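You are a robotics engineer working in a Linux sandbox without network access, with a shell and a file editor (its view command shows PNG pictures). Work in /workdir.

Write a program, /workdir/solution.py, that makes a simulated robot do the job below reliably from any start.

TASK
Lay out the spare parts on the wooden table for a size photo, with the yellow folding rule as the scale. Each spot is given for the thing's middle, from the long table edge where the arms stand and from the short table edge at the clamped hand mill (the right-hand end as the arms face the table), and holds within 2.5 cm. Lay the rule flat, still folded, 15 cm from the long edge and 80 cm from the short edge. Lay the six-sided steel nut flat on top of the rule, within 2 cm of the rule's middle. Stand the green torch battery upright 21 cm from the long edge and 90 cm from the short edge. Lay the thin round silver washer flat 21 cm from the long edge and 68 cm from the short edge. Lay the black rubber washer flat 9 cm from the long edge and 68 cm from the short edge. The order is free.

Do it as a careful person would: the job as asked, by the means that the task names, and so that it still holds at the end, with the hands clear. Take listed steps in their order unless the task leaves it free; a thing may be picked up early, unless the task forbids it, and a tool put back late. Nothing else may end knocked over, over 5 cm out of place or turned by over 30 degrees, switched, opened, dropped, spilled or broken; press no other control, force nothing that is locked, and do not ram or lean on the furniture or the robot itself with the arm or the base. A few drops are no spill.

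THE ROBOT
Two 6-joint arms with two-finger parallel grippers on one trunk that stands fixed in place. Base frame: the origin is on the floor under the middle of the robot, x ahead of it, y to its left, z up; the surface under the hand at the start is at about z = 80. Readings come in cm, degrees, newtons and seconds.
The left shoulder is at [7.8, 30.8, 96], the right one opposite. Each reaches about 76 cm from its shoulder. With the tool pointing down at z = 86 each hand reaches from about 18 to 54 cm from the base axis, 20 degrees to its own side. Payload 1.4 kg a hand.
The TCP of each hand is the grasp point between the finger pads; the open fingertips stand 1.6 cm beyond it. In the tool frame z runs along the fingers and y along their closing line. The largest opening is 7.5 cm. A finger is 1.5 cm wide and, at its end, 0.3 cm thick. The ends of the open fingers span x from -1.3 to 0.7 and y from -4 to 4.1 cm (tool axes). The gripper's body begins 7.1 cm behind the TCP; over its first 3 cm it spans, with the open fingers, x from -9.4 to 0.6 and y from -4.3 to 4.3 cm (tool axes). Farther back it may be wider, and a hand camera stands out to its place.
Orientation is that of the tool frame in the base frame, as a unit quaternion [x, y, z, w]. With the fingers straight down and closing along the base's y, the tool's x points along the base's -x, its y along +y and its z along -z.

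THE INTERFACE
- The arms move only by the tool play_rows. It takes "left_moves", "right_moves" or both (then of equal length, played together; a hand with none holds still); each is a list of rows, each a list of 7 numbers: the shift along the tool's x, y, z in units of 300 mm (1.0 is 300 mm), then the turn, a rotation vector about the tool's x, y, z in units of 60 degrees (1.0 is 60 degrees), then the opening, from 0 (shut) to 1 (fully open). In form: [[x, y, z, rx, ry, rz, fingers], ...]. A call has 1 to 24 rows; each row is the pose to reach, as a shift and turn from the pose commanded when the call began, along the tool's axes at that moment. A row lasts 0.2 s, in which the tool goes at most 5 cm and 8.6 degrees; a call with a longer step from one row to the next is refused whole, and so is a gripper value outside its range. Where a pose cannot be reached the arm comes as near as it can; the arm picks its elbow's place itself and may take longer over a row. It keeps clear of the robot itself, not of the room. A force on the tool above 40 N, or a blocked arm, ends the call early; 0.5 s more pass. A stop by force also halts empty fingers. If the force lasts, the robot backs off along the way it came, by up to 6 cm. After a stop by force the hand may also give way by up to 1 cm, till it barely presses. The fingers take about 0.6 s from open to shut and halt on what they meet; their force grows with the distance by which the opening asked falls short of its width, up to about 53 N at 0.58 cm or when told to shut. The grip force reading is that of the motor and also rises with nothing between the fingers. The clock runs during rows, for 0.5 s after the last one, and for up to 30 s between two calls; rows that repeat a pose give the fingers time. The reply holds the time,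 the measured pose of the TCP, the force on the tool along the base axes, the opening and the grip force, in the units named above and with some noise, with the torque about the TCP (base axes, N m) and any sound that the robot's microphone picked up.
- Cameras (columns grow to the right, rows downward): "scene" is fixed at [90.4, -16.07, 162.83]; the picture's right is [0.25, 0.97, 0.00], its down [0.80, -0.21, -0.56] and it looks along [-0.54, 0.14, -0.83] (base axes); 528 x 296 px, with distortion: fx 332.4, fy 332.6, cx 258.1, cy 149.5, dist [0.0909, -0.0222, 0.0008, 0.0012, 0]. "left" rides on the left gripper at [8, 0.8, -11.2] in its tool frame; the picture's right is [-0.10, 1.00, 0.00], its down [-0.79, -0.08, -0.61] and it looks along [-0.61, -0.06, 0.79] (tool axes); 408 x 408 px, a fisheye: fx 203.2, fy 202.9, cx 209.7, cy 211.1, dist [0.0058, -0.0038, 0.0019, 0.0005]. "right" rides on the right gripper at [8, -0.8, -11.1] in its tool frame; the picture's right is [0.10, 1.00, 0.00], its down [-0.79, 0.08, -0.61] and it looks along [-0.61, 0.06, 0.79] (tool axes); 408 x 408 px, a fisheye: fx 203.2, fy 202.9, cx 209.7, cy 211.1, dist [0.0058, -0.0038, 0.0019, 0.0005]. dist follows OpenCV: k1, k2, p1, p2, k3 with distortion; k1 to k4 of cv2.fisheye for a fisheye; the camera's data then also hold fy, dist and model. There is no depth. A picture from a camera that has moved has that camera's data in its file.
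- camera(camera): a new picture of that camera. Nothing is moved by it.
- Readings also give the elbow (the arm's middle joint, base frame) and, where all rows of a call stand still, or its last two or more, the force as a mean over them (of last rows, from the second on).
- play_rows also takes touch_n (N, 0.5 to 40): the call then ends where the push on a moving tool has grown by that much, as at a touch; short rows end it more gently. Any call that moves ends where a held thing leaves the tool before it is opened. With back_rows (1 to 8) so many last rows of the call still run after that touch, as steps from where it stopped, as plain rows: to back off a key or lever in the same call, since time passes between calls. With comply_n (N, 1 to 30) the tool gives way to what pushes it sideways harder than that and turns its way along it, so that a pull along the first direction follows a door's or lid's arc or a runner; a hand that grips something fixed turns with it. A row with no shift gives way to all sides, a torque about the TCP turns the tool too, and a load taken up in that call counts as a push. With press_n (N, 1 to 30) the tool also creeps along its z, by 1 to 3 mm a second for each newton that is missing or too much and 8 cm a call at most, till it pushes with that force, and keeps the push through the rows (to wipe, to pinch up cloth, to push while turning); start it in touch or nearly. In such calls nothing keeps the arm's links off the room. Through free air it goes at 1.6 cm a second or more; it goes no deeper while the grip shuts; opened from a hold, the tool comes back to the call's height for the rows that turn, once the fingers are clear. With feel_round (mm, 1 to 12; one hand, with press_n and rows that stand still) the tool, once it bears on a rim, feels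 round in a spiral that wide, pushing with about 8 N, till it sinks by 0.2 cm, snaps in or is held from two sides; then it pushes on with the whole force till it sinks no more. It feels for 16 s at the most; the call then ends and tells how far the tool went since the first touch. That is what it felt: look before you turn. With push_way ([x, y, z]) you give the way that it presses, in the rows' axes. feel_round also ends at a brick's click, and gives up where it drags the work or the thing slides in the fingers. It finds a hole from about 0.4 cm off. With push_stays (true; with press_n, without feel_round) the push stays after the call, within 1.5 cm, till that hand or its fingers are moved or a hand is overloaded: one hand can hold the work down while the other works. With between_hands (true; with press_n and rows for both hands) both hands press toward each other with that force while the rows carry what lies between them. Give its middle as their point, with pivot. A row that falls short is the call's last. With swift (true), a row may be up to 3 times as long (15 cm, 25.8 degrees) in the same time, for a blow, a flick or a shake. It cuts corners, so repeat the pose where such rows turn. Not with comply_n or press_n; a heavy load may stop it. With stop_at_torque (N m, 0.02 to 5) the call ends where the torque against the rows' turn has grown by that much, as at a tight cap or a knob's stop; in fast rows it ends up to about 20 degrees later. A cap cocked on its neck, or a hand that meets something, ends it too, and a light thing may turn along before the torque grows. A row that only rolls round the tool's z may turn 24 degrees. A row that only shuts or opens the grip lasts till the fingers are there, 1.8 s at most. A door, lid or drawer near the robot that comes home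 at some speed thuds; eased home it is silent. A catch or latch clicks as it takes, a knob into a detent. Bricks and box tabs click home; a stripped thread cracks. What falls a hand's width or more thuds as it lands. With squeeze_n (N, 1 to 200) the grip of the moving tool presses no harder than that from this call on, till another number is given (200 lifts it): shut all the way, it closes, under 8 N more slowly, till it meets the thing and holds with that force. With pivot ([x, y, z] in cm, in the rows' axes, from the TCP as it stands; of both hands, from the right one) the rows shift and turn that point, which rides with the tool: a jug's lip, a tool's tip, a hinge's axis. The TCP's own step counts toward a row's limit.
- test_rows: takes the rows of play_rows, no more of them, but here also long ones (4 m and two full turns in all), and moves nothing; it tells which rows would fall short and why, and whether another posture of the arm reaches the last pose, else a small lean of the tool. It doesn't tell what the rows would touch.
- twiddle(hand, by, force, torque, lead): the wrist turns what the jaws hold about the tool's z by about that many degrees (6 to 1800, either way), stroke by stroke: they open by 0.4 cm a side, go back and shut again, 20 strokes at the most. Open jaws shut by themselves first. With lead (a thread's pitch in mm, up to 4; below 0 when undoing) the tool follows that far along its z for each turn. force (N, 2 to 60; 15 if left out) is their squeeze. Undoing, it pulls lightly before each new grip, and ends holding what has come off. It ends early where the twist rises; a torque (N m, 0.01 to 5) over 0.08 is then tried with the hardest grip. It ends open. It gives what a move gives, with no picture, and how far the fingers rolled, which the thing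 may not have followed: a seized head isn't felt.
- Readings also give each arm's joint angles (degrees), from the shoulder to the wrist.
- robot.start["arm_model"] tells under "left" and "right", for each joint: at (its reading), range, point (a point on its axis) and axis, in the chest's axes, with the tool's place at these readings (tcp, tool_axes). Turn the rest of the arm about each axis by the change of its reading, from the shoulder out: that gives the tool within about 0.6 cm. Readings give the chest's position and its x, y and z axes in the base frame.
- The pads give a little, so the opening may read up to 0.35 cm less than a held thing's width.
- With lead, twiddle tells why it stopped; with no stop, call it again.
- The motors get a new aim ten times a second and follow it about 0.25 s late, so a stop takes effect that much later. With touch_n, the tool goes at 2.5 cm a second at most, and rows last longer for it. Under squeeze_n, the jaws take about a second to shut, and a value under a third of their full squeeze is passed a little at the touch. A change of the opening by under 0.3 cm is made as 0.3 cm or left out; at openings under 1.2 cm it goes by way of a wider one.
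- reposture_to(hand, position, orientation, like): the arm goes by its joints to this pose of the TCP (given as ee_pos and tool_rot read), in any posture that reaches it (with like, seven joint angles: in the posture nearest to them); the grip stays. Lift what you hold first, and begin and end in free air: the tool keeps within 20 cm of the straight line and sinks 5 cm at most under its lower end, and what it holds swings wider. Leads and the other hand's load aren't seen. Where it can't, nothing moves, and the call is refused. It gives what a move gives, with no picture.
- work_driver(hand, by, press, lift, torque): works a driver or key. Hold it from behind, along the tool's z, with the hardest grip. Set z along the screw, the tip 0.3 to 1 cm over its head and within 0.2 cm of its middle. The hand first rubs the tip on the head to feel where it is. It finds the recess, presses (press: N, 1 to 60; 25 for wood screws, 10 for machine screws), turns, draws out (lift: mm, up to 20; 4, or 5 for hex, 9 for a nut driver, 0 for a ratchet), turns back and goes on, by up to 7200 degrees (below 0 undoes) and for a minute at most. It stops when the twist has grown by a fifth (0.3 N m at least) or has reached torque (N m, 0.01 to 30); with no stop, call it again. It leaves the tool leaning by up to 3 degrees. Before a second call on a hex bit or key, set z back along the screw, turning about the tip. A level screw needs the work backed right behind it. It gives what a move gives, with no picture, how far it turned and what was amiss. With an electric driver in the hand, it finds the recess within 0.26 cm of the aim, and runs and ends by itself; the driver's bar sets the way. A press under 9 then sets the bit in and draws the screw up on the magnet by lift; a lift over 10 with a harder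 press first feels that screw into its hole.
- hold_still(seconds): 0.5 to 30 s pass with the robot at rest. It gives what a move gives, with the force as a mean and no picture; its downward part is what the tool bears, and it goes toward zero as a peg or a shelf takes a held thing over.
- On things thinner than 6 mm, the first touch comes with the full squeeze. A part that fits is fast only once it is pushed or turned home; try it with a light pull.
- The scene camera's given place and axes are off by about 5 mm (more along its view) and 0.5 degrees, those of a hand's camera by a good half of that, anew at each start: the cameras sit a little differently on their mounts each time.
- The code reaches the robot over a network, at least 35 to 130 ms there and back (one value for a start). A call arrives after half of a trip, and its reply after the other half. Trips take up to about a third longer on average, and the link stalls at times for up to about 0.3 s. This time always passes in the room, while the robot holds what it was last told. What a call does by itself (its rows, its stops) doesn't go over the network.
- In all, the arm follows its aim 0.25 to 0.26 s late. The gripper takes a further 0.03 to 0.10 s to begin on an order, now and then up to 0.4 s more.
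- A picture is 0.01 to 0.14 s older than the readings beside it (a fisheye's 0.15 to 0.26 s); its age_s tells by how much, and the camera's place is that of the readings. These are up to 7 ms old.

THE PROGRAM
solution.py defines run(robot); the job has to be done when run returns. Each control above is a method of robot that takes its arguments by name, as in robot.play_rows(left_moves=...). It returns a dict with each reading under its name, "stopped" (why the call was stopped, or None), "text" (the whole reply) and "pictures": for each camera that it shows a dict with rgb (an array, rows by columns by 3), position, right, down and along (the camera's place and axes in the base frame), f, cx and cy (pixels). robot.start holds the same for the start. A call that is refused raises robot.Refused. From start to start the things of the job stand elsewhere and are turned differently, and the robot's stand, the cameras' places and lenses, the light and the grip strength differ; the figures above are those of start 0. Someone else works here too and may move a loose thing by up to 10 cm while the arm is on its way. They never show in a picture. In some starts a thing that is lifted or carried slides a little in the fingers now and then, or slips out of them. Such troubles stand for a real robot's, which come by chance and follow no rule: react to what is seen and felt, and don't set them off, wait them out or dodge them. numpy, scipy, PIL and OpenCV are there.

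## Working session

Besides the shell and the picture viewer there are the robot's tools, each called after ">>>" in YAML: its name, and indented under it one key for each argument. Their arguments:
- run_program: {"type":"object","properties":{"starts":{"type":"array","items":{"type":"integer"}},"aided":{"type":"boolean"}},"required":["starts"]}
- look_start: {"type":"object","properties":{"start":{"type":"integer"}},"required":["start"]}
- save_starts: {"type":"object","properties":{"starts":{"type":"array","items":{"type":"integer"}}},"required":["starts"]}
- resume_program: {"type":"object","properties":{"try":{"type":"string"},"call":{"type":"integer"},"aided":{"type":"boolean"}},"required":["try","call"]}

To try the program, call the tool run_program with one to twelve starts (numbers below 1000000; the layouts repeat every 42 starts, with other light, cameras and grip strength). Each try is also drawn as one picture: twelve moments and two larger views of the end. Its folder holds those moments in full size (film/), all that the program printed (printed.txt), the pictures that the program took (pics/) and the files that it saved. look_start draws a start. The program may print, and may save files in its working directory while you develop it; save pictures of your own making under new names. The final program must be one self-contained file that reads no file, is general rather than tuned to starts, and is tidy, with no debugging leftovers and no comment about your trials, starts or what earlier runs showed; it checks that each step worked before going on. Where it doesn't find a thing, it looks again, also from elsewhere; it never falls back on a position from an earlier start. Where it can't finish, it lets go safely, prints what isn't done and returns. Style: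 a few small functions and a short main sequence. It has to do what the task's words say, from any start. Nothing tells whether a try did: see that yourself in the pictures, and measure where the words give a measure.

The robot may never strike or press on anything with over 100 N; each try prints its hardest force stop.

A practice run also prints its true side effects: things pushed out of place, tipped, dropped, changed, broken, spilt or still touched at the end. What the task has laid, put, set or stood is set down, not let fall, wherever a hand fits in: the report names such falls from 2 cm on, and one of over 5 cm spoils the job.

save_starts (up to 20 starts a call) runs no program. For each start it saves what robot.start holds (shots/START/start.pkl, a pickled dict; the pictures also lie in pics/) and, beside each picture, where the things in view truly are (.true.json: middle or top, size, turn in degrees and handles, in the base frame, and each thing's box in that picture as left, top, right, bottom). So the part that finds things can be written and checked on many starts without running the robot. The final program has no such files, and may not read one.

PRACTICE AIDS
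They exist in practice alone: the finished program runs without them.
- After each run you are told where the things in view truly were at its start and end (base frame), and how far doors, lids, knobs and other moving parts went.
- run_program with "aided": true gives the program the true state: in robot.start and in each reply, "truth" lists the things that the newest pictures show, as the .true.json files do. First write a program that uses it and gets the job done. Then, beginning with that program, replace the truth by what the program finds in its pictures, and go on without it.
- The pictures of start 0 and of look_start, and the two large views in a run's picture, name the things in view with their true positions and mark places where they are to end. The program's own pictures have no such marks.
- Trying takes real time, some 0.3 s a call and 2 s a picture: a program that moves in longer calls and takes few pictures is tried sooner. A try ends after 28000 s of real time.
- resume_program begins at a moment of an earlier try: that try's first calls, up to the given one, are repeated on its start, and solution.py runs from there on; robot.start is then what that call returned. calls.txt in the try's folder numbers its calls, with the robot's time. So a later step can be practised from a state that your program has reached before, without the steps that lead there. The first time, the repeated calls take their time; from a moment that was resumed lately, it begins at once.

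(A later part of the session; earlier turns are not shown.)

```bash
cd /workdir; ls; ls src dev; wc -l src/*; cat src/10_geom.py src/20_calib.py src/30_arm.py
```

```text
dev
pics
runs
shots
solution.py
src
start0
v
dev:
a_tmp.py
a_tmp2.py
build.sh
calls.py
cam.py
cmd_.py
d_plan.py
edit.py
events.py
exp1.py
exp2.py
exp3.py
exp4.py
exp5.py
exp6.py
exp_base.py
exp_fine.py
f_lag.py
final.sh
fit2.py
fit_model.py
gt.py
gt_004_start0_left.pkl
gt_004_start0_right.pkl
gt_004_start4_left.pkl
gt_004_start4_right.pkl
gt_004_start8_left.pkl
gt_004_start8_right.pkl
hooks.py
kin.py
lib.py
o0.txt
o8.txt
ortho.py
p_lag.py
q_lag.py
r_lag.py
report.py
sheet.py
show.py
show_gt.py
t_back.py
t_cal.py
t_col.py
t_conv.py
t_conv2.py
t_corner.py
t_crop.py
t_ease.py
t_err.py
t_err2.py
t_false.py
t_fold.py
t_lag.py
t_nut.py
t_over.py
t_plan.py
t_pnp.py
t_reach.py
t_refit.py
t_rings.py
t_rule.py
t_see.py
t_size.py
t_still.py
t_tcp.py
tips.py
track.py

src:
10_geom.py
20_calib.py
30_arm.py
40_see.py
50_table.py
60_plan.py
70_act.py
  102 src/10_geom.py
  196 src/20_calib.py
  148 src/30_arm.py
  298 src/40_see.py
  150 src/50_table.py
  187 src/60_plan.py
  169 src/70_act.py
 1250 total
"""Lays out a rule, a nut, a battery and two washers on the table for a size photo.

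The hand cameras do all the seeing. A survey of the table first calibrates both arms (from
the table's edge, the wood grain and the fingertips) and measures the two edges. Each thing
is then looked at closely, pinched, carried low, set down and checked. Units: cm, degrees.
"""
from dataclasses import dataclass, replace
from itertools import combinations, product

import cv2
import numpy as np
from scipy import ndimage
from scipy.optimize import least_squares
from scipy.spatial.transform import Rotation

TOP = 80.0                              # height of the table top
UP = np.array([0.0, 0.0, 1.0])
JOINTS = [0, 1, 3, 4, 5, 6]             # the six real joints among the seven readings
TIP_CORNER = np.array([0.62, 0.2, 1.6])  # a finger's near corner: tool x, y past the pad, z


# ---------------------------------------------------------------- geometry

def rot(vector):
    """Rotation matrix of a rotation vector in degrees."""
    return cv2.Rodrigues(np.radians(np.asarray(vector, float)))[0]


def rot_vector(matrix):
    return Rotation.from_matrix(matrix).as_rotvec(degrees=True)


def tool_axes(yaw, lean):
    """Fingers down, turned by yaw, their tips leaning outward by lean."""
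    return rot([0, 0, yaw]) @ rot([0, -lean, 0]) @ np.diag([-1.0, 1.0, -1.0])


def heading(yaw):
    return np.array([np.cos(np.radians(yaw)), np.sin(np.radians(yaw))])


def wrap(angle, period):
    return (angle + period / 2) % period - period / 2


def chain(axes, points, angles):
    """Rigid motions (R, t) of the links when the joints turn by these angles."""
    R, t, links = np.eye(3), np.zeros(3), []
    for axis, point, angle in zip(axes, points, angles):
        Q = rot(axis * angle)
        R, t = R @ Q, t + R @ (point - Q @ point)
        links.append((R, t))
    return links


class View:
    """A hand camera's picture. R and c are its best known pose, R0 and c0 the pose as read."""

    def __init__(self, picture, arm):
        self.rgb, self.side, self.opening = picture["rgb"], arm.side, arm.opening
        self.focal = np.array([picture["f"], picture["fy"]])
        self.middle = np.array([picture["cx"], picture["cy"]])
        self.dist = np.r_[np.asarray(picture["dist"])[::-1], 1.0]
        axes = np.array([picture["right"], picture["down"], picture["along"]]).T
        self.R0, self.c0 = Rotation.from_matrix(axes).as_matrix(), np.array(picture["position"])
        self.R, self.c = self.R0, self.c0
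        self.tcp0, self.tool0 = arm.read_pos, arm.read_rot
        self.joints, self.calibration = arm.kinematics(arm.angles)[2:], arm.calibration

    def pixels(self, local):
        """Pixels of points in the camera's own axes."""
        r = np.hypot(local[..., 0], local[..., 1]) + 1e-9
        angle = np.arctan2(r, local[..., 2])
        scale = angle * np.polyval(self.dist, angle ** 2) / r
        return local[..., :2] * scale[..., None] * self.focal + self.middle

    def rays(self, pixels):
        """Unit rays, in the camera's own axes, through pixels."""
        xy = (pixels - self.middle) / self.focal
        r = np.linalg.norm(xy, axis=-1, keepdims=True) + 1e-9
        angle = r
        for _ in range(4):
            angle = r / np.polyval(self.dist, angle ** 2)
        return np.concatenate([xy * np.sin(angle) / r, np.cos(angle)], -1)

    def local(self, points):
        return (np.asarray(points, float) - self.c) @ self.R

    def project(self, points):
        return self.pixels(self.local(points))

    def plan(self, image, xs, ys, z=TOP):
        """The image as seen from straight above: rows along x, columns along y."""
        x, y = np.meshgrid(xs, ys, indexing="ij")
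        uv = self.project(np.dstack([x, y, np.full_like(x, z)])).astype(np.float32)
        return cv2.remap(image, uv[..., 0], uv[..., 1], cv2.INTER_LINEAR)


def on_table(rays, origins, z=TOP):
    """Where rays (base axes) meet a level plane, as x and y."""
    return (origins + rays * ((z - origins[..., 2]) / rays[..., 2])[..., None])[..., :2]


# ---------------------------------------------------------------- calibration

# An arm's error: six joint offsets, a shift, and the camera's turn and shift on its mount.
ERROR_SPREAD = np.array([1.5, .5, .5, 4, 3, 3, 3, 3, 3, .4, .4, .4, .3, .3, .3])
VIEW_SPREAD = np.array([.2, .2, .2, .07, .07, .07])     # what that leaves in a single picture
GRAIN_CELL = 0.2


def arm_motion(error, joints):
    """Rigid motion from the hand as read to the hand as it truly is."""
    R, t = chain(*joints, error[:6])[-1]
    return R, t + error[6:9]


def camera_pose(view, error, extra=np.zeros(6)):
    R, t = arm_motion(error, view.joints)
    return (rot(extra[:3]) @ R @ view.R0 @ rot(error[9:12]),
            R @ (view.c0 + view.tool0 @ error[12:15]) + t + extra[3:])


def wood_mask(rgb):
    r, g, b = np.moveaxis(cv2.GaussianBlur(rgb, (0, 0), 0.8).astype(np.float32) + 4, 2, 0)
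    red, yellow = np.log(r / g), np.log(g / b)
    return (red > .12) & (red < .6) & (yellow > .08) & (yellow < 1.9 * red) & (r > 70)


def fingertip_rays(view):
    """(ray, place in the tool frame) of each fingertip that stands out against the table."""
    found, zoom, half = [], 4, 16
    for sign in (-1, 1):
        corner = (TIP_CORNER + [0, view.opening / 2, 0]) * [1, sign, 1]
        u, v = view.pixels((view.tcp0 + view.tool0 @ corner - view.c0) @ view.R0)
        crop = np.array([[1 / zoom, 0, u - half], [0, 1 / zoom, v - half]])
        red = cv2.warpAffine(view.rgb[..., 0], crop, (2 * half * zoom,) * 2,
                             flags=cv2.INTER_CUBIC | cv2.WARP_INVERSE_MAP).astype(float)
        dark, bright = np.percentile(red, [2, 50])
        labels = ndimage.label(red < (dark + bright) / 2)[0]
        stems = labels[-1][labels[-1] > 0]
        if bright > dark + 60 and len(stems):
            cells = np.argwhere(labels == np.bincount(stems).argmax())
            row, col = cells[cells[:, 0] <= cells[0, 0] + 1].mean(0)
            if row > zoom:
                found.append((view.rays(crop @ [col, row, 1]), corner))
    return found


def edge_points(view, axis, across, along):
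    """Points where the table top begins, on scan lines that run along +x (axis 0) or +y (1)."""
    # The long edge shows as a dark band; beyond the short one there is only paler floor.
    contrast = view.rgb @ ([1.0, 0, 0] if axis == 0 else [1.5, 0, -1.5])
    image = np.dstack([contrast, wood_mask(view.rgb), view.rgb.max(2) > 12])
    grids = (across, along) if axis == 0 else (along, across)
    lines = np.moveaxis(view.plan(image.astype(np.float32), *grids), axis, 1)
    step, points = across[1] - across[0], []
    near = int(0.7 / step)
    for line, place in zip(lines, along):
        slope = ndimage.gaussian_filter1d(line[:, 0], 0.15 / step, order=1)
        wood = np.roll(ndimage.uniform_filter1d(line[:, 1], near), -near)
        seen = ndimage.minimum_filter1d(line[:, 2], 2 * near)
        score = (slope * (wood > .8) * (seen > .9))[near:-2 * near]
        i = near + score.argmax()
        if score.max() > 25 * step and slope[i] >= max(slope[i - 1], slope[i + 1]):
            a, b, c = slope[i - 1:i + 2]
            at = across[i] + step * (a - c) / (2 * (a - 2 * b + c) - 1e-9)
            points.append([at, place, TOP] if axis == 0 else [place, at, TOP])
    return np.array(points).reshape(-1, 3)


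def straight(points, axis, band=0.6):
    """The largest share of the points that lie on one line, nearly square to the axis."""
    best = np.zeros(len(points), bool)
    for a, b in combinations(points, 2):
        slope = (b - a)[axis] / (b - a)[1 - axis]
        near = abs((points - a)[:, axis] - slope * (points - a)[:, 1 - axis]) < band / 2
        if abs(slope) < 0.2 and near.sum() > best.sum():
            best = near
    return points[best]


def grain(view, xs, ys):
    """The wood's fine pattern seen from above, and where it is seen sharply enough."""
    wood = cv2.erode(wood_mask(view.rgb).astype(np.float32), np.ones((9, 9)))
    shade = view.plan(np.log(view.rgb.astype(np.float32).mean(2) + 10), xs, ys)
    height = view.c[2] - TOP
    far = (xs[:, None] - view.c[0]) ** 2 + (ys - view.c[1]) ** 2 + height ** 2
    good = np.float32((view.plan(wood, xs, ys) > .99) & (far < 0.4 * height * view.focal[0]))
    fine, coarse = (cv2.GaussianBlur(shade * good, (0, 0), s)
                    / (cv2.GaussianBlur(good, (0, 0), s) + 1e-4) for s in (0.8, 3))
    return np.clip(fine - coarse, -.03, .03) * good, good


def match_grain(first, second, reach):
    """(cell in the first, cell in the second, weight matrix) of the patches that agree."""
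    (a, good_a), (b, good_b), r, h, w = first, second, int(reach / GRAIN_CELL), 12, 20
    for i in range(h + r, a.shape[0] - h - r, 18):
        for j in range(w + r, a.shape[1] - w - r, 30):
            patch = np.s_[i - h:i + h, j - w:j + w]
            if min(good_a[patch].mean(), good_b[patch].mean()) < .85:
                continue
            fit = cv2.matchTemplate(b[i - h - r:i + h + r, j - w - r:j + w + r], a[patch],
                                    cv2.TM_CCOEFF_NORMED)
            u, v = np.unravel_index(fit.argmax(), fit.shape)
            if fit[u, v] < .5 or min(u, v) == 0 or max(u, v) == 2 * r:
                continue
            k = fit[u - 1:u + 2, v - 1:v + 2]
            twist = (k[0, 2] + k[2, 0] - k[0, 0] - k[2, 2]) / 4
            bend = np.array([[2 * k[1, 1] - k[0, 1] - k[2, 1], twist],
                             [twist, 2 * k[1, 1] - k[1, 0] - k[1, 2]]])
            if np.linalg.eigvalsh(bend)[0] > 1e-3:
                rest = np.linalg.solve(bend, [k[2, 1] - k[0, 1], k[1, 2] - k[1, 0]]) / 2
                yield ((i, j), rest + [i + u - r, j + v - r],
                       np.linalg.cholesky(bend / (1.02 - k[1, 1])).T * 5 / GRAIN_CELL)


class Calibration:
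    """Both arms' errors and the table's long edge, fitted to a set of pictures."""

    def __init__(self):
        self.error = {"left": np.zeros(15), "right": np.zeros(15)}
        self.edge_x, self.views = None, []

    def correct(self, view):
        view.R, view.c = camera_pose(view, self.error[view.side])
        return view

    def fit(self, views):
        self.views = [self.correct(view) for view in views]
        self.solve(self.edge_rays(4.5), [])
        for reach in (1.6, 3.2, 1.6, 0.8):      # the wide pass ties one arm to the other
            self.solve(self.edge_rays(2.5), self.grain_rays(reach))

    def edge_rays(self, reach):
        found = []
        for i, view in enumerate(self.views):
            points = edge_points(view, 0, self.edge_x + np.arange(-reach, reach + .7, .05),
                                 view.c[1] + np.arange(-30, 31, 3.0))
            points = straight(points, 0)
            if len(points) >= 6:
                found += [(i, ray / np.linalg.norm(ray)) for ray in view.local(points)]
        return found

    def grain_rays(self, reach):
        xs = self.edge_x + np.arange(1.0, 33, GRAIN_CELL)
        ys = np.arange(-65.0, 60, GRAIN_CELL)
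        grains, found = [grain(view, xs, ys) for view in self.views], []
        for i, j in combinations(range(len(self.views)), 2):
            for *cells, weight in match_grain(grains[i], grains[j], reach):
                a, b = (np.r_[np.multiply(cell, GRAIN_CELL) + [xs[0], ys[0]], TOP] for cell in cells)
                found.append((i, j, self.views[i].local(a), self.views[j].local(b), weight))
        note("  grain", reach, len(found), sum(self.views[m[0]].side != self.views[m[1]].side for m in found))
        return found

    def solve(self, edges, matches):
        views = self.views
        tips = [(view, ray, corner) for view in views for ray, corner in fingertip_rays(view)]
        edges, matches = ([np.array(column) for column in zip(*rows)] for rows in (edges, matches))

        def unpack(x):
            error = {"left": x[:15], "right": x[15:30]}
            poses = [camera_pose(view, error[view.side], extra)
                     for view, extra in zip(views, x[31:].reshape(-1, 6))]
            return error, np.array([p[0] for p in poses]), np.array([p[1] for p in poses])

        def residuals(x):
            error, R, c = unpack(x)
            seen = [np.zeros(0)]
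            if edges:
                i, ray = edges
                normal = np.cross([0, 1, 0], [x[30], 0, TOP] - c[i])
                seen.append(np.einsum("nij,nj,ni->n", R[i], ray, normal)
                            / np.linalg.norm(normal, axis=1) / 0.003)
            if matches:
                i, j, ray_i, ray_j, weight = matches
                gap = (on_table(np.einsum("nij,nj->ni", R[i], ray_i), c[i])
                       - on_table(np.einsum("nij,nj->ni", R[j], ray_j), c[j]))
                seen.append(np.einsum("nij,nj->ni", weight, gap).ravel())
            turns = {side: rot(e[9:12]) for side, e in error.items()}
            for view, ray, corner in tips:
                tip = view.tcp0 - view.c0 + view.tool0 @ (corner - error[view.side][12:15])
                tip = tip @ view.R0 @ turns[view.side]
                seen.append((tip / np.linalg.norm(tip) - ray) / 0.003)
            seen = np.concatenate(seen)
            moved = [place - view.c0 + (turn @ view.R0.T - np.eye(3)) @ (view.tcp0 - view.c0)
                     for view, turn, place in zip(views, R, c)]
            return np.r_[np.sign(seen) * 2 * np.sqrt(np.log1p((seen / 2) ** 2)),
                         x[:30] / np.tile(ERROR_SPREAD, 2), np.ravel(moved) / 2,
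                         (x[31:].reshape(-1, 6) / VIEW_SPREAD).ravel()]

        start = np.r_[self.error["left"], self.error["right"], self.edge_x, np.zeros(6 * len(views))]
        x = least_squares(residuals, start, max_nfev=25, ftol=1e-3).x
        self.error, R, c = unpack(x)
        self.edge_x = x[30]
        for view, turn, place in zip(views, R, c):
            view.R, view.c = turn, place


# ---------------------------------------------------------------- arms

TRAVEL_Z = TOP + 11     # the tool's height at which an empty hand clears all the things


class Arm:
    """One arm. Poses given and returned are true poses, as far as the calibration knows."""

    def __init__(self, robot, side, calibration):
        self.robot, self.side, self.calibration = robot, side, calibration
        model = robot.start["arm_model"][side]
        chest, axes = np.array(robot.start["chest position"]), np.array(robot.start["chest axes"])
        self.rest, self.limits = np.array(model["at"])[JOINTS], np.array(model["range"])[JOINTS]
        self.points = np.array(model["point"])[JOINTS] @ axes + chest
        self.axes = np.array(model["axis"])[JOINTS] @ axes
        self.axes /= np.linalg.norm(self.axes, axis=1, keepdims=True)
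        self.rest_pos = np.array(model["tcp"]) @ axes + chest
        self.rest_rot = Rotation.from_matrix((np.array(model["tool_axes"]) @ axes).T).as_matrix()
        self.base = self.points[0, :2]
        self.read(robot.start)
        self.aim_pos, self.aim_rot = self.read_pos, self.read_rot
        self.fingers, self.lag = 1.0, np.zeros(3)

    def read(self, reply):
        self.read_pos = np.array(reply[f"{self.side}_ee_pos"])
        self.read_rot = Rotation.from_quat(reply[f"{self.side}_tool_rot"]).as_matrix()
        self.angles = np.array(reply[f"{self.side}_joint angles"])[JOINTS]
        self.opening = reply[f"{self.side}_opening"]

    def kinematics(self, angles):
        """Tool position and axes, and the joints' axes and points, at these joint angles."""
        links = chain(self.axes, self.points, angles - self.rest)
        R, t = links[-1]
        return (R @ self.rest_pos + t, R @ self.rest_rot,
                np.array([R @ a for (R, _), a in zip(links, self.axes)]),
                np.array([R @ p + t for (R, t), p in zip(links, self.points)]))

    def solve(self, pos, axes):
        """Joint readings at which the tool truly has this pose, or None if there are none."""
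        error = self.calibration.error[self.side]
        angles = np.array([0.0, 35, 70, 60, 90, 0])
        for _ in range(40):
            at, turn, joint_axes, points = self.kinematics(angles + error[:6])
            miss = np.r_[pos - error[6:9] - at, 20 * np.radians(rot_vector(axes @ turn.T))]
            if np.linalg.norm(miss) < 0.01:
                return angles
            jacobian = np.r_[np.cross(joint_axes, at - points).T, 20 * joint_axes.T]
            step = np.degrees(np.linalg.solve(jacobian.T @ jacobian + np.eye(6), jacobian.T @ miss))
            angles = np.clip(angles + step * min(1, 25 / abs(step).max()), *self.limits.T)
        return None

    def reaches(self, pos, axes):
        """True if the pose is reached with the elbow bent and room left in every joint."""
        angles = self.solve(np.asarray(pos, float), axes)
        return (angles is not None and angles[2] > 36
                and (angles > self.limits[:, 0] + 2).all() and (angles < self.limits[:, 1] - 2).all())

    def pose(self):
        R, t = arm_motion(self.calibration.error[self.side], self.kinematics(self.angles)[2:])
        return R @ self.read_pos + t, R @ self.read_rot

    def play(self, rows, opening, **options):
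        if opening is not None:
            self.fingers = float(np.clip(opening / 7.5, 0, 1))
        rows = [[*map(float, row), self.fingers] for row in rows]
        reply = self.robot.play_rows(**{f"{self.side}_moves": rows}, **options)
        self.read(reply)
        if reply["stopped"]:
            self.aim_pos, self.aim_rot = self.read_pos, self.read_rot
        return reply["stopped"]

    def grip(self, opening, **options):
        self.play(np.zeros((2, 6)), opening, **options)

    def ease(self):
        """Aims just under where the hand is, so that it neither presses nor sinks any farther."""
        aim = np.r_[self.read_pos[:2], max(self.read_pos[2] - .3, self.aim_pos[2])]
        shift, self.aim_pos = self.aim_rot.T @ (aim - self.aim_pos), aim
        self.play([np.r_[shift / 30, 0, 0, 0]], None)

    def move(self, pos, axes, opening=None, speed=15.0):
        """Aims at a pose along a straight line; returns why it was stopped, or None."""
        angles = self.solve(np.asarray(pos, float), axes)
        if angles is None:
            return "out of reach"
        goal_pos, goal_rot = self.kinematics(angles)[:2]
        shift = self.aim_rot.T @ (goal_pos - self.aim_pos)
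        turn = rot_vector(self.aim_rot.T @ goal_rot)
        count = np.ceil(max(np.linalg.norm(shift) / (0.2 * speed), np.linalg.norm(turn) / 7, 1))
        shares = np.linspace(0, 1, min(int(count), 24) + 1)[1:]
        self.aim_pos, self.aim_rot, self.lag = goal_pos, goal_rot, .4 * UP
        return self.play(np.outer(shares, np.r_[shift / 30, turn / 60]), opening)

    def sink(self, pos, axes, speed, opening=None):
        """Comes down to a pose, making up for the lag that the step before it showed."""
        aim = pos - self.lag
        stopped = self.move(aim, axes, opening, speed)
        self.lag = np.clip(self.pose()[0] - aim, [-.8, -.8, .3], [.8, .8, .9])
        return stopped

    def rise(self, z):
        """Goes straight up. The lag turns round, so the aim lies a little high and outward."""
        pos, axes = self.pose()
        aim = np.r_[pos[:2] + .4 * heading(self.bearing(pos)), max(z + .4, pos[2])]
        return self.move(self.within_reach(aim, axes), axes, speed=6)

    def within_reach(self, pos, axes):
        """The position, drawn toward the middle of the arm's range as far as need be."""
        middle = np.r_[self.base + 30 * heading(self.bearing(pos)), min(pos[2], TRAVEL_Z)]
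        for nearer in np.linspace(pos, middle, 25):
            if self.reaches(nearer, axes):
                return nearer
        return np.array(pos, float)

    def travel(self, pos, axes, opening=None):
        """Goes to a pose with an empty hand: up, across above the things, and down."""
        here, turned = self.pose()
        pos, steps = self.within_reach(pos, axes), []
        if np.linalg.norm((pos - here)[:2]) > 3 or np.linalg.norm(rot_vector(axes @ turned.T)) > 20:
            if here[2] < TRAVEL_Z - 1.5:
                steps.append((self.within_reach(np.r_[here[:2], TRAVEL_Z], turned), turned))
            if pos[2] < TRAVEL_Z - 1.5:
                steps.append((self.within_reach(np.r_[pos[:2], TRAVEL_Z], axes), axes, opening, 22))
        for step in steps + [(pos, axes, opening, 22 if pos[2] > TRAVEL_Z - 1.5 else 10)]:
            stopped = self.move(*step)
            if stopped:
                raise Trouble(f"the {self.side} hand didn't get to {step[0].round()}: {stopped}")

    def park(self):
        side = 1 if self.side == "left" else -1
        pos = np.array([self.base[0] + 22, self.base[1] + 4 * side, TOP + 20])
        if np.linalg.norm(self.pose()[0] - pos) > 4:
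            self.travel(pos, tool_axes(0, 0))

    def look(self):
        """A picture, taken once the arm has come to rest."""
        self.read(self.robot.hold_still(seconds=.5))
        picture = self.robot.camera(camera=self.side)["pictures"][self.side]
        return self.calibration.correct(View(picture, self))

    def bearing(self, xy):
        return np.degrees(np.arctan2(*(np.asarray(xy)[:2] - self.base)[::-1]))


class Trouble(Exception):
    """A step that didn't work out."""
```

```bash
cd /workdir; cat src/50_table.py src/60_plan.py
```

```text
# ---------------------------------------------------------------- the table and what lies on it

# Poses for looking: x past the long edge, y, height over the table, yaw, lean.
CORNER_LOOKS = [(1, -47, 19, -22, 5), (3, -42, 15, -32, 10), (-2, -51, 21, -14, 10)]
LOOKS = {"right": [(10, -36, 13, 0, 10), (22, -29, 12, 5, 25), (3, -24, 11, 20, 0),
                   (17, -12, 14, 30, 20), (5, -6, 17, -10, 5)],
         "left": [(9, 36, 17, 5, 10), (21, 25, 14, -10, 25), (4, 20, 14, 15, 0),
                  (13, 8, 13, -35, 15), (4, 2, 17, -45, 5)]}


class Table:
    """The two arms at the table, its edges, and where each thing was last seen."""

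    def __init__(self, robot):
        self.calibration = Calibration()
        self.arms = {side: Arm(robot, side, self.calibration) for side in ("right", "left")}
        self.first_views = [View(robot.start["pictures"][side], arm) for side, arm in self.arms.items()]
        self.corner, self.places = None, {}

    def use(self, side):
        """That arm, with the other one out of its way."""
        self.arms["left" if side == "right" else "right"].park()
        return self.arms[side]

    def nearest_arm(self, xy):
        return min(self.arms.values(), key=lambda arm: np.linalg.norm(arm.base - xy))

    def look_from(self, side, look, opening=2.5):
        x, y, height, yaw, lean = look
        arm = self.use(side)
        arm.travel([self.calibration.edge_x + x, y, TOP + height], tool_axes(yaw, lean), opening)
        return arm.look()

    def look_at(self, xy, ahead):
        """A picture of a place, with the nearer hand above it and that far beyond it."""
        arm = self.nearest_arm(xy)
        x, y = xy + ahead * heading(arm.bearing(xy))
        lean = np.clip(2 * (np.linalg.norm([x, y] - arm.base) - 38), 10, 35)
        return Sight(self.look_from(arm.side, (x - self.corner[0], y, 12, arm.bearing(xy), lean), 7.5))

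    def find_long_edge(self):
        def measure(view):
            points = straight(edge_points(view, 0, np.arange(18, 55, .05),
                                          view.c[1] + np.arange(-24, 25, 3.0)), 0)
            return [np.median(points[:, 0])] if len(points) >= 9 else []

        found = [x for view in self.first_views for x in measure(view)]
        for arm in self.arms.values():
            if not found:
                arm.travel([*(arm.base + [28, 0]), TOP + 20], tool_axes(0, 0))
                found = measure(arm.look())
        if not found:
            raise Trouble("the table's long edge isn't in sight")
        self.calibration.edge_x = np.mean(found)

    def find_short_edge(self, views):
        """The right-hand edge, as soon as two pictures agree on it."""
        found, spare = [], CORNER_LOOKS[::-1]
        while views or spare:
            view = views.pop() if views else self.look_from("right", spare.pop(0))
            points = straight(edge_points(view, 1, view.c[1] + np.arange(-62, -5, .1),
                                          self.calibration.edge_x + np.arange(1, 9.5, .7)), 1)
            if len(points) >= 7:
                y = np.median(points[:, 1])
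                close = [other for other in found if abs(other - y) < 1.2]
                if close:
                    return (y + close[0]) / 2
                found.append(y)
        raise Trouble("the table's short edge isn't in sight")

    def survey(self):
        """Calibrates the arms, measures the table's corner and looks for all the things."""
        self.find_long_edge()
        self.arms["left"].park()
        corner_views = [self.look_from("right", look) for look in CORNER_LOOKS[:2]]
        views = self.first_views + corner_views
        for side, looks in LOOKS.items():
            views += [self.look_from(side, look, (2, 7.5, 4)[i % 3]) for i, look in enumerate(looks)]
        self.calibration.fit(views)
        self.corner = np.array([self.calibration.edge_x, self.find_short_edge(corner_views)])
        sights = [Sight(view) for view in views]
        for kind in (RULE, BATTERY, STEEL, RUBBER, NUT):
            self.pick_out(kind, sights)
        note("survey", self.corner, *[(k.name, p.xy) for k, p in self.places.items()]); __import__("pickle").dump((self.calibration.error, self.calibration.edge_x), open("cal.pkl", "wb"))

    def on_top(self, xy):
        """True for the part of the table top where the things can be."""
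        x, y = xy - self.corner
        return -1 < x < 42 and 20 < y < 135

    def pick_out(self, kind, sights):
        """Notes the likeliest place of a thing in these pictures; False if there is none."""
        taken = [p.xy for k, p in self.places.items() if k is not kind and k in RINGS and kind in RINGS]
        seen = [(sight.sharpness(place.xy) ** 2, place) for sight in sights
                for place in sight.candidates(kind, self.on_top, self.places.get(RULE))
                if all(np.linalg.norm(place.xy - xy) > 1.2 for xy in taken)]
        groups = [[(w, p) for w, p in seen if p.z == place.z and np.linalg.norm(p.xy - place.xy) < 1.5]
                  for _, place in seen]
        note("  pick", kind.name, sorted({(round(float(sum(w * p.score for w, p in g) * 1e4), 1), len(g), *g[0][1].xy.round().tolist()) for g in groups})[:-4:-1])
        group = max(groups, key=lambda g: sum(w * p.score for w, p in g), default=[])
        if sum(w * p.score for w, p in group) < 2e-4:
            return False
        self.places[kind] = max(group, key=lambda item: item[0] * item[1].score)[1]
        return True

    def search(self, kind):
        """Looks for a thing from ever farther places, beginning where it last was."""
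        last = self.places.pop(kind, None)
        near = last.xy if last else self.corner + kind.spot
        note("SEARCH", kind.name, near)
        sights = [self.look_at(near, ahead) for ahead in (10, 0)]
        grid = sorted((self.corner + xy for xy in product((6, 20), range(44, 125, 11))),
                      key=lambda xy: np.linalg.norm(xy - near))
        while not self.pick_out(kind, sights):
            if not grid:
                raise Trouble(f"the {kind.name} is nowhere in sight")
            sights.append(self.look_at(grid.pop(0), 5))
        note("  found", self.places[kind].xy, self.places[kind].z, len(sights))

    def confirm(self, kind, sight, least=0.0):
        """Measures a thing anew where it is thought to be; False if it isn't there."""
        last = self.places[kind]
        if kind in RINGS:
            fits = sight.ring_at(last.xy, last.z, known=True)
            found = [fits[kind]] if fits else []
            if found and last.z > TOP and sight.off_rule(found[0].xy, self.places[RULE]) > .85:
                found = []
        else:
            found = sight.candidates(kind, lambda xy: off_axis(kind, last, xy) < 3 + last.spread, last)
        note("confirm", len(self.arms["left"].robot.log) - 1, kind.name, [(p.xy, round(float(p.yaw)), round(float(p.score), 2), round(float(p.spread), 2)) for p in found], np.array(getattr(sight, "debug", [])) if kind in RINGS else "")
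        best = max(found, key=lambda place: place.score, default=None)
        if best is None or best.score < least:
            return False
        self.places[kind] = best
        return True

    def others(self, kind):
        return {other: place for other, place in self.places.items() if other is not kind}

    def goal(self, kind):
        if kind is NUT:
            return Place(self.places[RULE].xy, self.places[RULE].yaw, TOP + RULE.height)
        return Place(self.corner + kind.spot)

    def done(self, kind):
        if kind not in self.places or (kind is NUT and not self.done(RULE)):
            return False
        place, goal = self.places[kind], self.goal(kind)
        return place.z == goal.z and np.linalg.norm(place.xy - goal.xy) < 1.4

# ---------------------------------------------------------------- planning a move

ROOM = 0.9      # room wanted between the hand or its load and any other thing


@dataclass
class Hold:
    """A pose of the hand round a thing, the room that it leaves, and what is nearest."""
    kind: Kind
    place: Place
    lean: float
    room: float = 0.0
    nearest: Kind = None
    cost: float = 0.0

    def __post_init__(self):
        """The thing is between the fingertips; if they lean, a flat one is at their corners."""
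        kind, corner = self.kind, TIP_CORNER * [1, 0, 1]
        self.axes = tool_axes(self.place.yaw, self.lean)
        slope = max(np.sin(np.radians(self.lean)), .01)
        inset = np.clip(.25 * (kind.height - kind.tips) / slope - .2, 0, .55)
        pinch = [-.4, 0, 0] if kind is BATTERY else corner - [inset, 0, 0]
        self.pos = np.r_[self.place.xy - (self.axes @ pinch)[:2],
                         self.place.z + kind.tips - (self.axes @ corner)[2]]

    def to(self, place):
        return replace(self, place=place)

    def at(self, xy, turn=0.0):
        return self.to(Place(xy, self.place.yaw + turn, self.place.z))

    def under(self, arm):
        """This hold, shifted and turned to where the hand now is."""
        pos, axes = arm.pose()
        hold = self.at(self.place.xy, rot_vector(axes @ self.axes.T)[2])
        return hold.at(hold.place.xy + (pos - hold.pos)[:2])

    def opening(self):
        """Wider than the thing by as much as there is room for."""
        return self.kind.width + self.kind.play + np.clip(2 * (self.room - 1), -.3, 1.2)


def hand_points(opening):
    """Points on the fingers' edges and round the camera, in the tool frame."""
    rails = [np.linspace(FINGER[a], FINGER[b], 9) for a, b in ((0, 5), (1, 4), (2, 6), (2, 7))]
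    finger = np.concatenate(rails) + [0, opening / 2, 0]
    camera = [9, 0, -12.3] + 2.8 * np.r_[np.eye(3), -np.eye(3)]
    return np.r_[finger, finger * [1, -1, 1], camera]


def body_points(kind, place):
    """Points round a thing's underside."""
    outline = footprint(kind, kind.width)[0]
    if kind.length:
        outline = np.r_[outline, outline[::-1] * [.55, 1]]
    return np.c_[outline, np.zeros(len(outline))] @ rot([0, 0, place.yaw]).T + np.r_[place.xy, place.z]


def gaps(points, kind, place):
    """How far the points are beside a thing, and how far above it."""
    return off_axis(kind, place, points) - kind.width * .55, points[:, 2] - place.z - kind.height


def room_round(points, others, waiting=()):
    """The least room between points and other things, and the thing that leaves it.
    Things that are still waiting to be taken need a finger's room more."""
    rooms = [(np.maximum(*gaps(points, kind, place)).min() - 1.2 * (kind in waiting), kind)
             for kind, place in others.items()]
    return min(rooms + [(9.0, None)], key=lambda item: item[0])


def best_hold(table, arm, kind, place, lean, setting):
    """The best reachable pose for taking a thing from a place, or for setting it there."""
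    bearing = arm.bearing(place.xy)
    if kind.period and not setting:
        yaws = bearing + wrap(place.yaw + np.arange(0, 180, kind.period) - bearing, 180)
    elif kind is RULE:
        yaws = np.arange(-30, 23, 7.5)
    else:
        yaws = bearing + np.arange(-90, 91, 15)
    holds, hand = [], hand_points(kind.width + kind.play)
    higher = {k: p for k, p in table.others(kind).items() if p.z + k.height > place.z + .01}
    waiting = [other for other in higher if not table.done(other)]
    for yaw in yaws:
        hold = Hold(kind, Place(place.xy, yaw, place.z), lean)
        rooms = [room_round(hold.pos + hand @ hold.axes.T, higher)]
        if setting:
            rooms.append(room_round(body_points(kind, hold.place), higher, waiting))
        hold.room, hold.nearest = min(rooms, key=lambda item: item[0])
        hold.cost = abs(yaw - bearing) / 60 + 3 * max(0, 1.8 - hold.room) + 10 * (hold.room < ROOM)
        inner_finger = place.xy[0] - (kind.width + kind.play + 1) / 2 * abs(heading(yaw)[1])
        hold.cost += 2 * max(0, table.corner[0] + .7 - inner_finger)     # it may catch on the edge
        if setting and (kind is RULE or place.z > TOP):
            hold.cost += abs(wrap(yaw - place.yaw, 180)) / 30
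        holds.append(hold)
    holds.sort(key=lambda hold: hold.cost)
    return next((hold for hold in holds if arm.reaches(hold.pos + 3 * UP, hold.axes)), None)


def plan_move(table, kind, goal):
    """(arm, hold for taking, hold for setting) with the most room and least lean, or None."""
    start, best, least = table.places[kind], None, np.inf
    for arm in table.arms.values():
        span = max(np.linalg.norm(place.xy - arm.base) for place in (start, goal))
        for lean in range(10 if kind is BATTERY else 0, 44, 4):
            if lean / 6 > least or span > 49 + .45 * lean:
                continue
            take = best_hold(table, arm, kind, start, lean, False)
            put = take and best_hold(table, arm, kind, goal, lean, True)
            if put and take.cost + put.cost + lean / 6 < least:
                best, least = (arm, take, put), take.cost + put.cost + lean / 6
    return best


def plan_aside(table, kind):
    """A move to a place near by that is clear of the other things and of all their spots."""
    spots = {k: Place(table.corner + k.spot) for k in KINDS if k is not kind and k is not NUT}
    grid = [table.corner + (x, y) for x in range(5, 25, 2) for y in range(50, 118, 2)]
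    here, tries = table.places[kind].xy, 0
    for xy in sorted(grid, key=lambda xy: np.linalg.norm(xy - here)):
        points = body_points(kind, Place(xy))
        if (np.linalg.norm(xy - here) > 4 and room_round(points, table.others(kind))[0] > 5.5
                and room_round(points, spots)[0] > 4):
            plan, tries = plan_move(table, kind, Place(xy)), tries + 1
            if (plan and plan[2].room > ROOM) or tries > 12:
                return plan
    return None


def next_move(table):
    """The first open job that has room, or else the clearing away of what is in its way."""
    def tightest(plan):
        return min(plan[1:], key=lambda hold: hold.room)

    jobs = [kind for kind in KINDS if not table.done(kind) and (kind is not NUT or table.done(RULE))]
    plans = []
    for kind in jobs:
        plan = plan_move(table, kind, table.goal(kind)) or plan_aside(table, kind)
        if plan and tightest(plan).room >= ROOM:
            return plan
        plans += [plan] if plan else []
    plans += [plan_aside(table, kind) for kind in {tightest(plan).nearest for plan in plans}]
    best = max(filter(None, plans), key=lambda plan: tightest(plan).room, default=None)
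    if jobs and (best is None or tightest(best).room < .1):
        raise Trouble(f"no hand can get at the {jobs[0].name}")
    return best


def plan_route(table, arm, take, put):
    """The lowest way for a load: the holds that it passes, each with its height over the table."""
    kind, others = take.kind, table.others(take.kind)
    cloud = np.r_[take.pos + hand_points(kind.width) @ take.axes.T, body_points(kind, take.place)]
    cloud -= np.r_[take.place.xy, take.place.z]

    def points_at(place):
        return cloud @ rot([0, 0, place.yaw - take.place.yaw]).T + np.r_[place.xy, place.z]

    def between(a, b, count):
        keys = np.linspace([*a.xy, a.yaw], [*b.xy, b.yaw], count)
        return [Place(key[:2], key[2]) for key in keys]

    def height_for(a, b):
        points = np.concatenate([points_at(place) for place in between(a, b, 20)])
        at_ends, height = np.r_[points_at(take.place), points_at(put.place)], 0.0
        for other in others.items():
            beside, above = gaps(at_ends, *other)
            margin = np.clip(beside[above < -.05].min(initial=9) - .1, .1, 1.3)
            beside, above = gaps(points, *other)
            height = max(height, -above[beside < margin].min(initial=0))
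        return max(height + 1.5, 2.4 * (kind is RULE))    # a rule that slides mustn't be dragged

    middle = (take.place.xy + put.place.xy) / 2
    route, least = [take.place, put.place], height_for(take.place, put.place)
    for radius, way, end in product((4, 8, 12), range(0, 360, 45), (take, put)):
        if least < 3.4:
            break
        via = Place(middle + radius * heading(way), end.place.yaw)
        height, hold = max(height_for(take.place, via), height_for(via, put.place)), take.to(via)
        if (height < least - .7 and 3 < via.xy[0] - table.corner[0] < 26
                and arm.reaches(hold.pos + height * UP, hold.axes)):
            route, least = [take.place, via, put.place], height
    stops = [Place(take.place.xy, take.place.yaw)]
    for a, b in zip(route, route[1:]):
        stops += between(a, b, int(np.linalg.norm(b.xy - a.xy) / 8) + 2)[1:]
    needs = [height_for(a, b) for a, b in zip(stops, stops[1:])]
    return [(take.to(stop), max(needs[max(i - 1, 0):i + 1])) for i, stop in enumerate(stops)]
```

```bash
cd /workdir; cat src/70_act.py; cat dev/exp_fine.py; cat dev/build.sh dev/final.sh dev/hooks.py
```

```text
# ---------------------------------------------------------------- moving a thing

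def lower(arm, hold, last):
    """Comes down gently till it is so far above a pose, or presses on; True if it got there."""
    clear = max(last, 0)
    for above, speed in ((clear + 1.2, 5), (clear + .45, 3), (last, 2), (last, 2)):
        stopped = arm.sink(hold.pos + above * UP, hold.axes, speed)
        short = arm.pose()[0][2] - hold.pos[2]
        note("  lower", above, arm.pose()[0] - hold.pos, "lag", arm.lag, stopped or "")
        if stopped or short > max(above, 0) + 1 or short < last + .17:
            break
    return short < clear + .4


def approach(table, arm, take):
    """Brings the open hand to just above the thing; returns the exact hold, or None if it is gone."""
    kind = take.kind
    over = (kind.height - kind.tips + 1) * UP
    opening = take.opening() + 2 * table.places[kind].spread
    table.use(arm.side).travel(take.pos + over + 3 * UP, take.axes, opening)
    for last in (False, True):
        if last:
            arm.sink(take.pos + over, take.axes, 6)
        if not table.confirm(kind, Sight(arm.look())):
            table.search(kind)
            return None
        place = table.places[kind]
        turn = wrap(place.yaw - take.place.yaw, kind.period) if kind.period else 0
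        if np.linalg.norm(place.xy - take.place.xy) > 1.5 + place.spread or abs(turn) > 20:
            return None
        take = take.at(place.xy, turn)
    return take


def holding(arm, kind):
    return arm.fingers == 0 and kind.width - .55 < arm.opening < kind.width * 1.16 + .1


def pinch(arm, hold):
    """Comes down and grips. Returns how far the hand is off the hold, in its own axes."""
    kind = hold.kind
    if lower(arm, hold, -.5 if not kind.tips else .2 if hold.place.z > TOP else 0):
        if kind.tips:
            arm.ease()
        arm.grip(0, squeeze_n=kind.squeeze)
    offset = np.maximum(arm.pose()[0] - hold.pos, [-np.inf, -np.inf, 0])
    note("  gripped", arm.opening, arm.pose()[0] - hold.pos)
    return hold.axes.T @ offset * [1, 0, 1]


def let_go(arm, hold, opening):
    arm.ease()
    arm.grip(opening)
    arm.rise(hold.pos[2] + hold.kind.height - hold.kind.tips + 3)


def carry(table, arm, take, put):
    """Lifts the thing and takes it low over the table to above a hold; False if it didn't arrive."""
    (first, height), *route = plan_route(table, arm, take, put)
    stopped = arm.rise(first.pos[2] + height)
    note("  lifted", height, len(route), arm.opening, stopped or "")
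    for hold, height in route:
        if stopped or not holding(arm, take.kind):
            return False
        aim = arm.within_reach(hold.pos + height * UP, hold.axes)
        stopped = arm.move(aim, hold.axes, speed=10)
        note("  carried", round(height, 1), arm.opening, arm.pose()[0] - aim, stopped or "")
    return not stopped and holding(arm, take.kind)


def transfer(table, arm, take, put):
    """One attempt to move a thing. Ends with an empty hand and the thing located."""
    kind = take.kind
    note("TRANSFER", len(table.arms["left"].robot.log), kind.name, arm.side, "take", take.place.xy, round(take.place.yaw), "lean", take.lean, round(take.room, 1), "put", put.place.xy, round(put.place.yaw), round(put.room, 1))
    take = approach(table, arm, take)
    if take is None:
        return
    offset = pinch(arm, take)
    arrived = holding(arm, kind) and carry(table, arm, take, put)
    if arrived and put.place.z > TOP:
        arrived = table.confirm(RULE, Sight(arm.look()), least=.5)
        put = put.at(table.places[RULE].xy)
    if not arrived and holding(arm, kind):
        put = take
        carry(table, arm, take.under(arm), put)
    if holding(arm, kind):
        table.places[kind] = put.place
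        put.pos += put.axes @ offset
        lower(arm, put, .2 if put.place.z > TOP else 0)
    else:
        table.places[kind].xy = arm.pose()[0][:2]
    let_go(arm, put, kind.width + kind.play if holding(arm, kind) else take.opening())
    sight = Sight(arm.look())
    for other in (RULE, NUT) if kind is NUT and put.place.z > TOP else (kind,):
        if not table.confirm(other, sight):
            table.search(other)


def square_up(table):
    """If the rule lies at its spot with its legs fanned out, pinches them together."""
    for _ in range(3):
        rule = table.places[RULE]
        if not (rule.spread and table.done(RULE)):
            return
        note("SQUARE", len(table.arms["left"].robot.log), rule)
        arm = table.use(table.nearest_arm(rule.xy).side)
        yaw = wrap(rule.yaw, 180)
        xy = rule.xy - 4.5 * heading(yaw) * (table.places[NUT].z > TOP)
        holds = (Hold(RULE, Place(xy, yaw), lean) for lean in range(0, 44, 4))
        hold = next((hold for hold in holds if arm.reaches(hold.pos + 3 * UP, hold.axes)), None)
        if hold is None:
            return
        arm.travel(hold.pos + 4 * UP, hold.axes, 7.5)
        pinch(arm, hold)
        let_go(arm, hold, RULE.width + RULE.play)
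        if not table.confirm(RULE, Sight(arm.look())):
            table.search(RULE)


def inspect(table):
    """Measures all the things once more, with the hand well above them."""
    unseen = list(KINDS)
    while unseen:
        kind = unseen.pop(0)
        sight = table.look_at(table.places[kind].xy, 5)
        if not table.confirm(kind, sight):
            table.search(kind)
        unseen = [other for other in unseen if sight.sharpness(table.places[other].xy) < .03
                  or not table.confirm(other, sight)]


def lay_out(table):
    """Moves things till an inspection finds them all in place."""
    if table.corner is None:
        table.survey()
    for kind in KINDS:
        if kind not in table.places:
            table.search(kind)
    for _ in range(25):
        square_up(table)
        move = next_move(table) if table.places[NUT].z == TOP else None
        if move is None:
            inspect(table)
            square_up(table)
            move = next_move(table)
        if move is None:
            return
        transfer(table, *move)


def attempt(robot, step, *arguments):
    """Runs a step up to three times, till it goes through."""
    for _ in range(3):
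        try:
            return step(*arguments)
        except (Trouble, robot.Refused) as trouble:
            print("Trouble:", trouble)


def run(robot):
    table = Table(robot)
    attempt(robot, lay_out, table)
    for arm in table.arms.values():
        attempt(robot, arm.park)
    faults = [f"the {kind.name} isn't in place" for kind in KINDS if not table.done(kind)]
    if RULE in table.places and table.places[RULE].spread:
        faults.append("the rule isn't fully folded")
    print("Not done: " + "; ".join(faults) if faults else "All five things are in place.")

import pickle as _pk
def note(*a,**k): pass
np.set_printoptions(suppress=True,precision=2,linewidth=200)
BAND=np.array([.2,.65,.6,.3,.2,.25])
def aim_at(arm,goal_pos,goal_rot,rows,opening=None):
    shift = arm.aim_rot.T @ (goal_pos - arm.aim_pos)
    turn = rot_vector(arm.aim_rot.T @ goal_rot)
    arm.aim_pos, arm.aim_rot = goal_pos, goal_rot
    return arm.play(np.outer(np.linspace(0,1,rows+1)[1:], np.r_[shift / 30, turn / 60]), opening)
def sinkB(arm,pos,axes,speed,gain=1):
    want=arm.solve(pos,axes); way=np.clip((want-arm.angles)/.4,-1,1)
    p,R=arm.kinematics(want+gain*way*BAND)[:2]
    aim_at(arm,p,R,int(np.clip(np.ceil(np.linalg.norm(pos-arm.pose()[0])/speed/.2),3,24)))
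def run(robot):
    cal=Calibration(); arm=Arm(robot,'right',cal); rng=np.random.default_rng(1); log=[]
    def rec(*tag): log.append((tag,arm.aim_pos.copy(),arm.aim_rot.copy(),arm.read_pos.copy(),arm.read_rot.copy(),arm.angles.copy(),pos.copy(),axes.copy()))
    targets=[]
    while len(targets)<9:
        r,b,lean=rng.uniform(36,62),rng.uniform(-5,45),rng.choice([0,10,20,30])
        pos=np.r_[arm.base+r*heading(b),89.5]; axes=tool_axes(b,lean)
        if pos[0]<56 and arm.reaches(pos+3*UP,axes) and (arm.solve(pos,axes)[2]<55 or len(targets)>5): targets.append((pos,axes))
    for scheme in ('A','B','C'):
        if scheme=='C':
            pos,axes=np.array([30.,-30,100]),tool_axes(0,0)
            r=robot.reposture_to(hand='right',position=pos.tolist(),orientation=Rotation.from_matrix(axes).as_quat().tolist()); print(r['text'][-300:])
            arm.read(r); arm.aim_pos,arm.aim_rot=pos,axes; rec('repost',0,0)
        for n,(pos,axes) in enumerate(targets):
            arm.move(pos+[-6,3*(-1)**n,3],axes,4,22); rec(scheme,n,'far')
            arm.move(pos+[.2,-.2,2.5],axes,4,10); rec(scheme,n,'over')
            for k,(above,speed) in enumerate(((1.2,5),(.45,3),(0,2),(0,2))):
                if scheme=='A': arm.sink(pos+above*UP,axes,speed)
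                else: sinkB(arm,pos+above*UP,axes,1.5)
                rec(scheme,n,above)
            if scheme=='A': arm.ease()
            else: aim_at(arm,arm.read_pos,arm.read_rot,2)
            rec(scheme,n,'ease')
            arm.grip(1.8); rec(scheme,n,'grip')
    _pk.dump((robot.start,log),open('fine.pkl','wb'))
    for s in 'ABC':
        for step in (0,'ease','grip'):
            e=np.array([l[3]-l[6] for l in log if l[0][0]==s and l[0][2]==step]); e=e[1::2] if step==0 else e
            print(s,step,'rms',np.sqrt((e**2).mean(0)),'max',abs(e).max(0))
cd /workdir; cat src/*.py dev/hooks.py > solution.py
cd /workdir; cat src/*.py | grep -v '^ *note(' > solution.py

import pickle as _pk, traceback as _tb
class Rec:
    def __init__(s,robot):
        s._r=robot; s.start=robot.start; s.Refused=robot.Refused; s.log=[('start',{},dict(robot.start))]
    def __getattr__(s,n):
        f=getattr(s._r,n)
        def g(**kw):
            r=f(**kw); s.log.append((n,kw,dict(r))); return r
        return g
_NOTES=open('notes.txt','w')
def note(*a,keep=None):
    if keep: keep[0].debug=keep[1]; return
    print(*a,file=_NOTES,flush=True)
np.set_printoptions(suppress=True,precision=2,linewidth=200)
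_run=run
def run(robot):
    rec=Rec(robot)
    try: _run(rec)
    finally: _pk.dump(rec.log,open('log.pkl','wb'))
```

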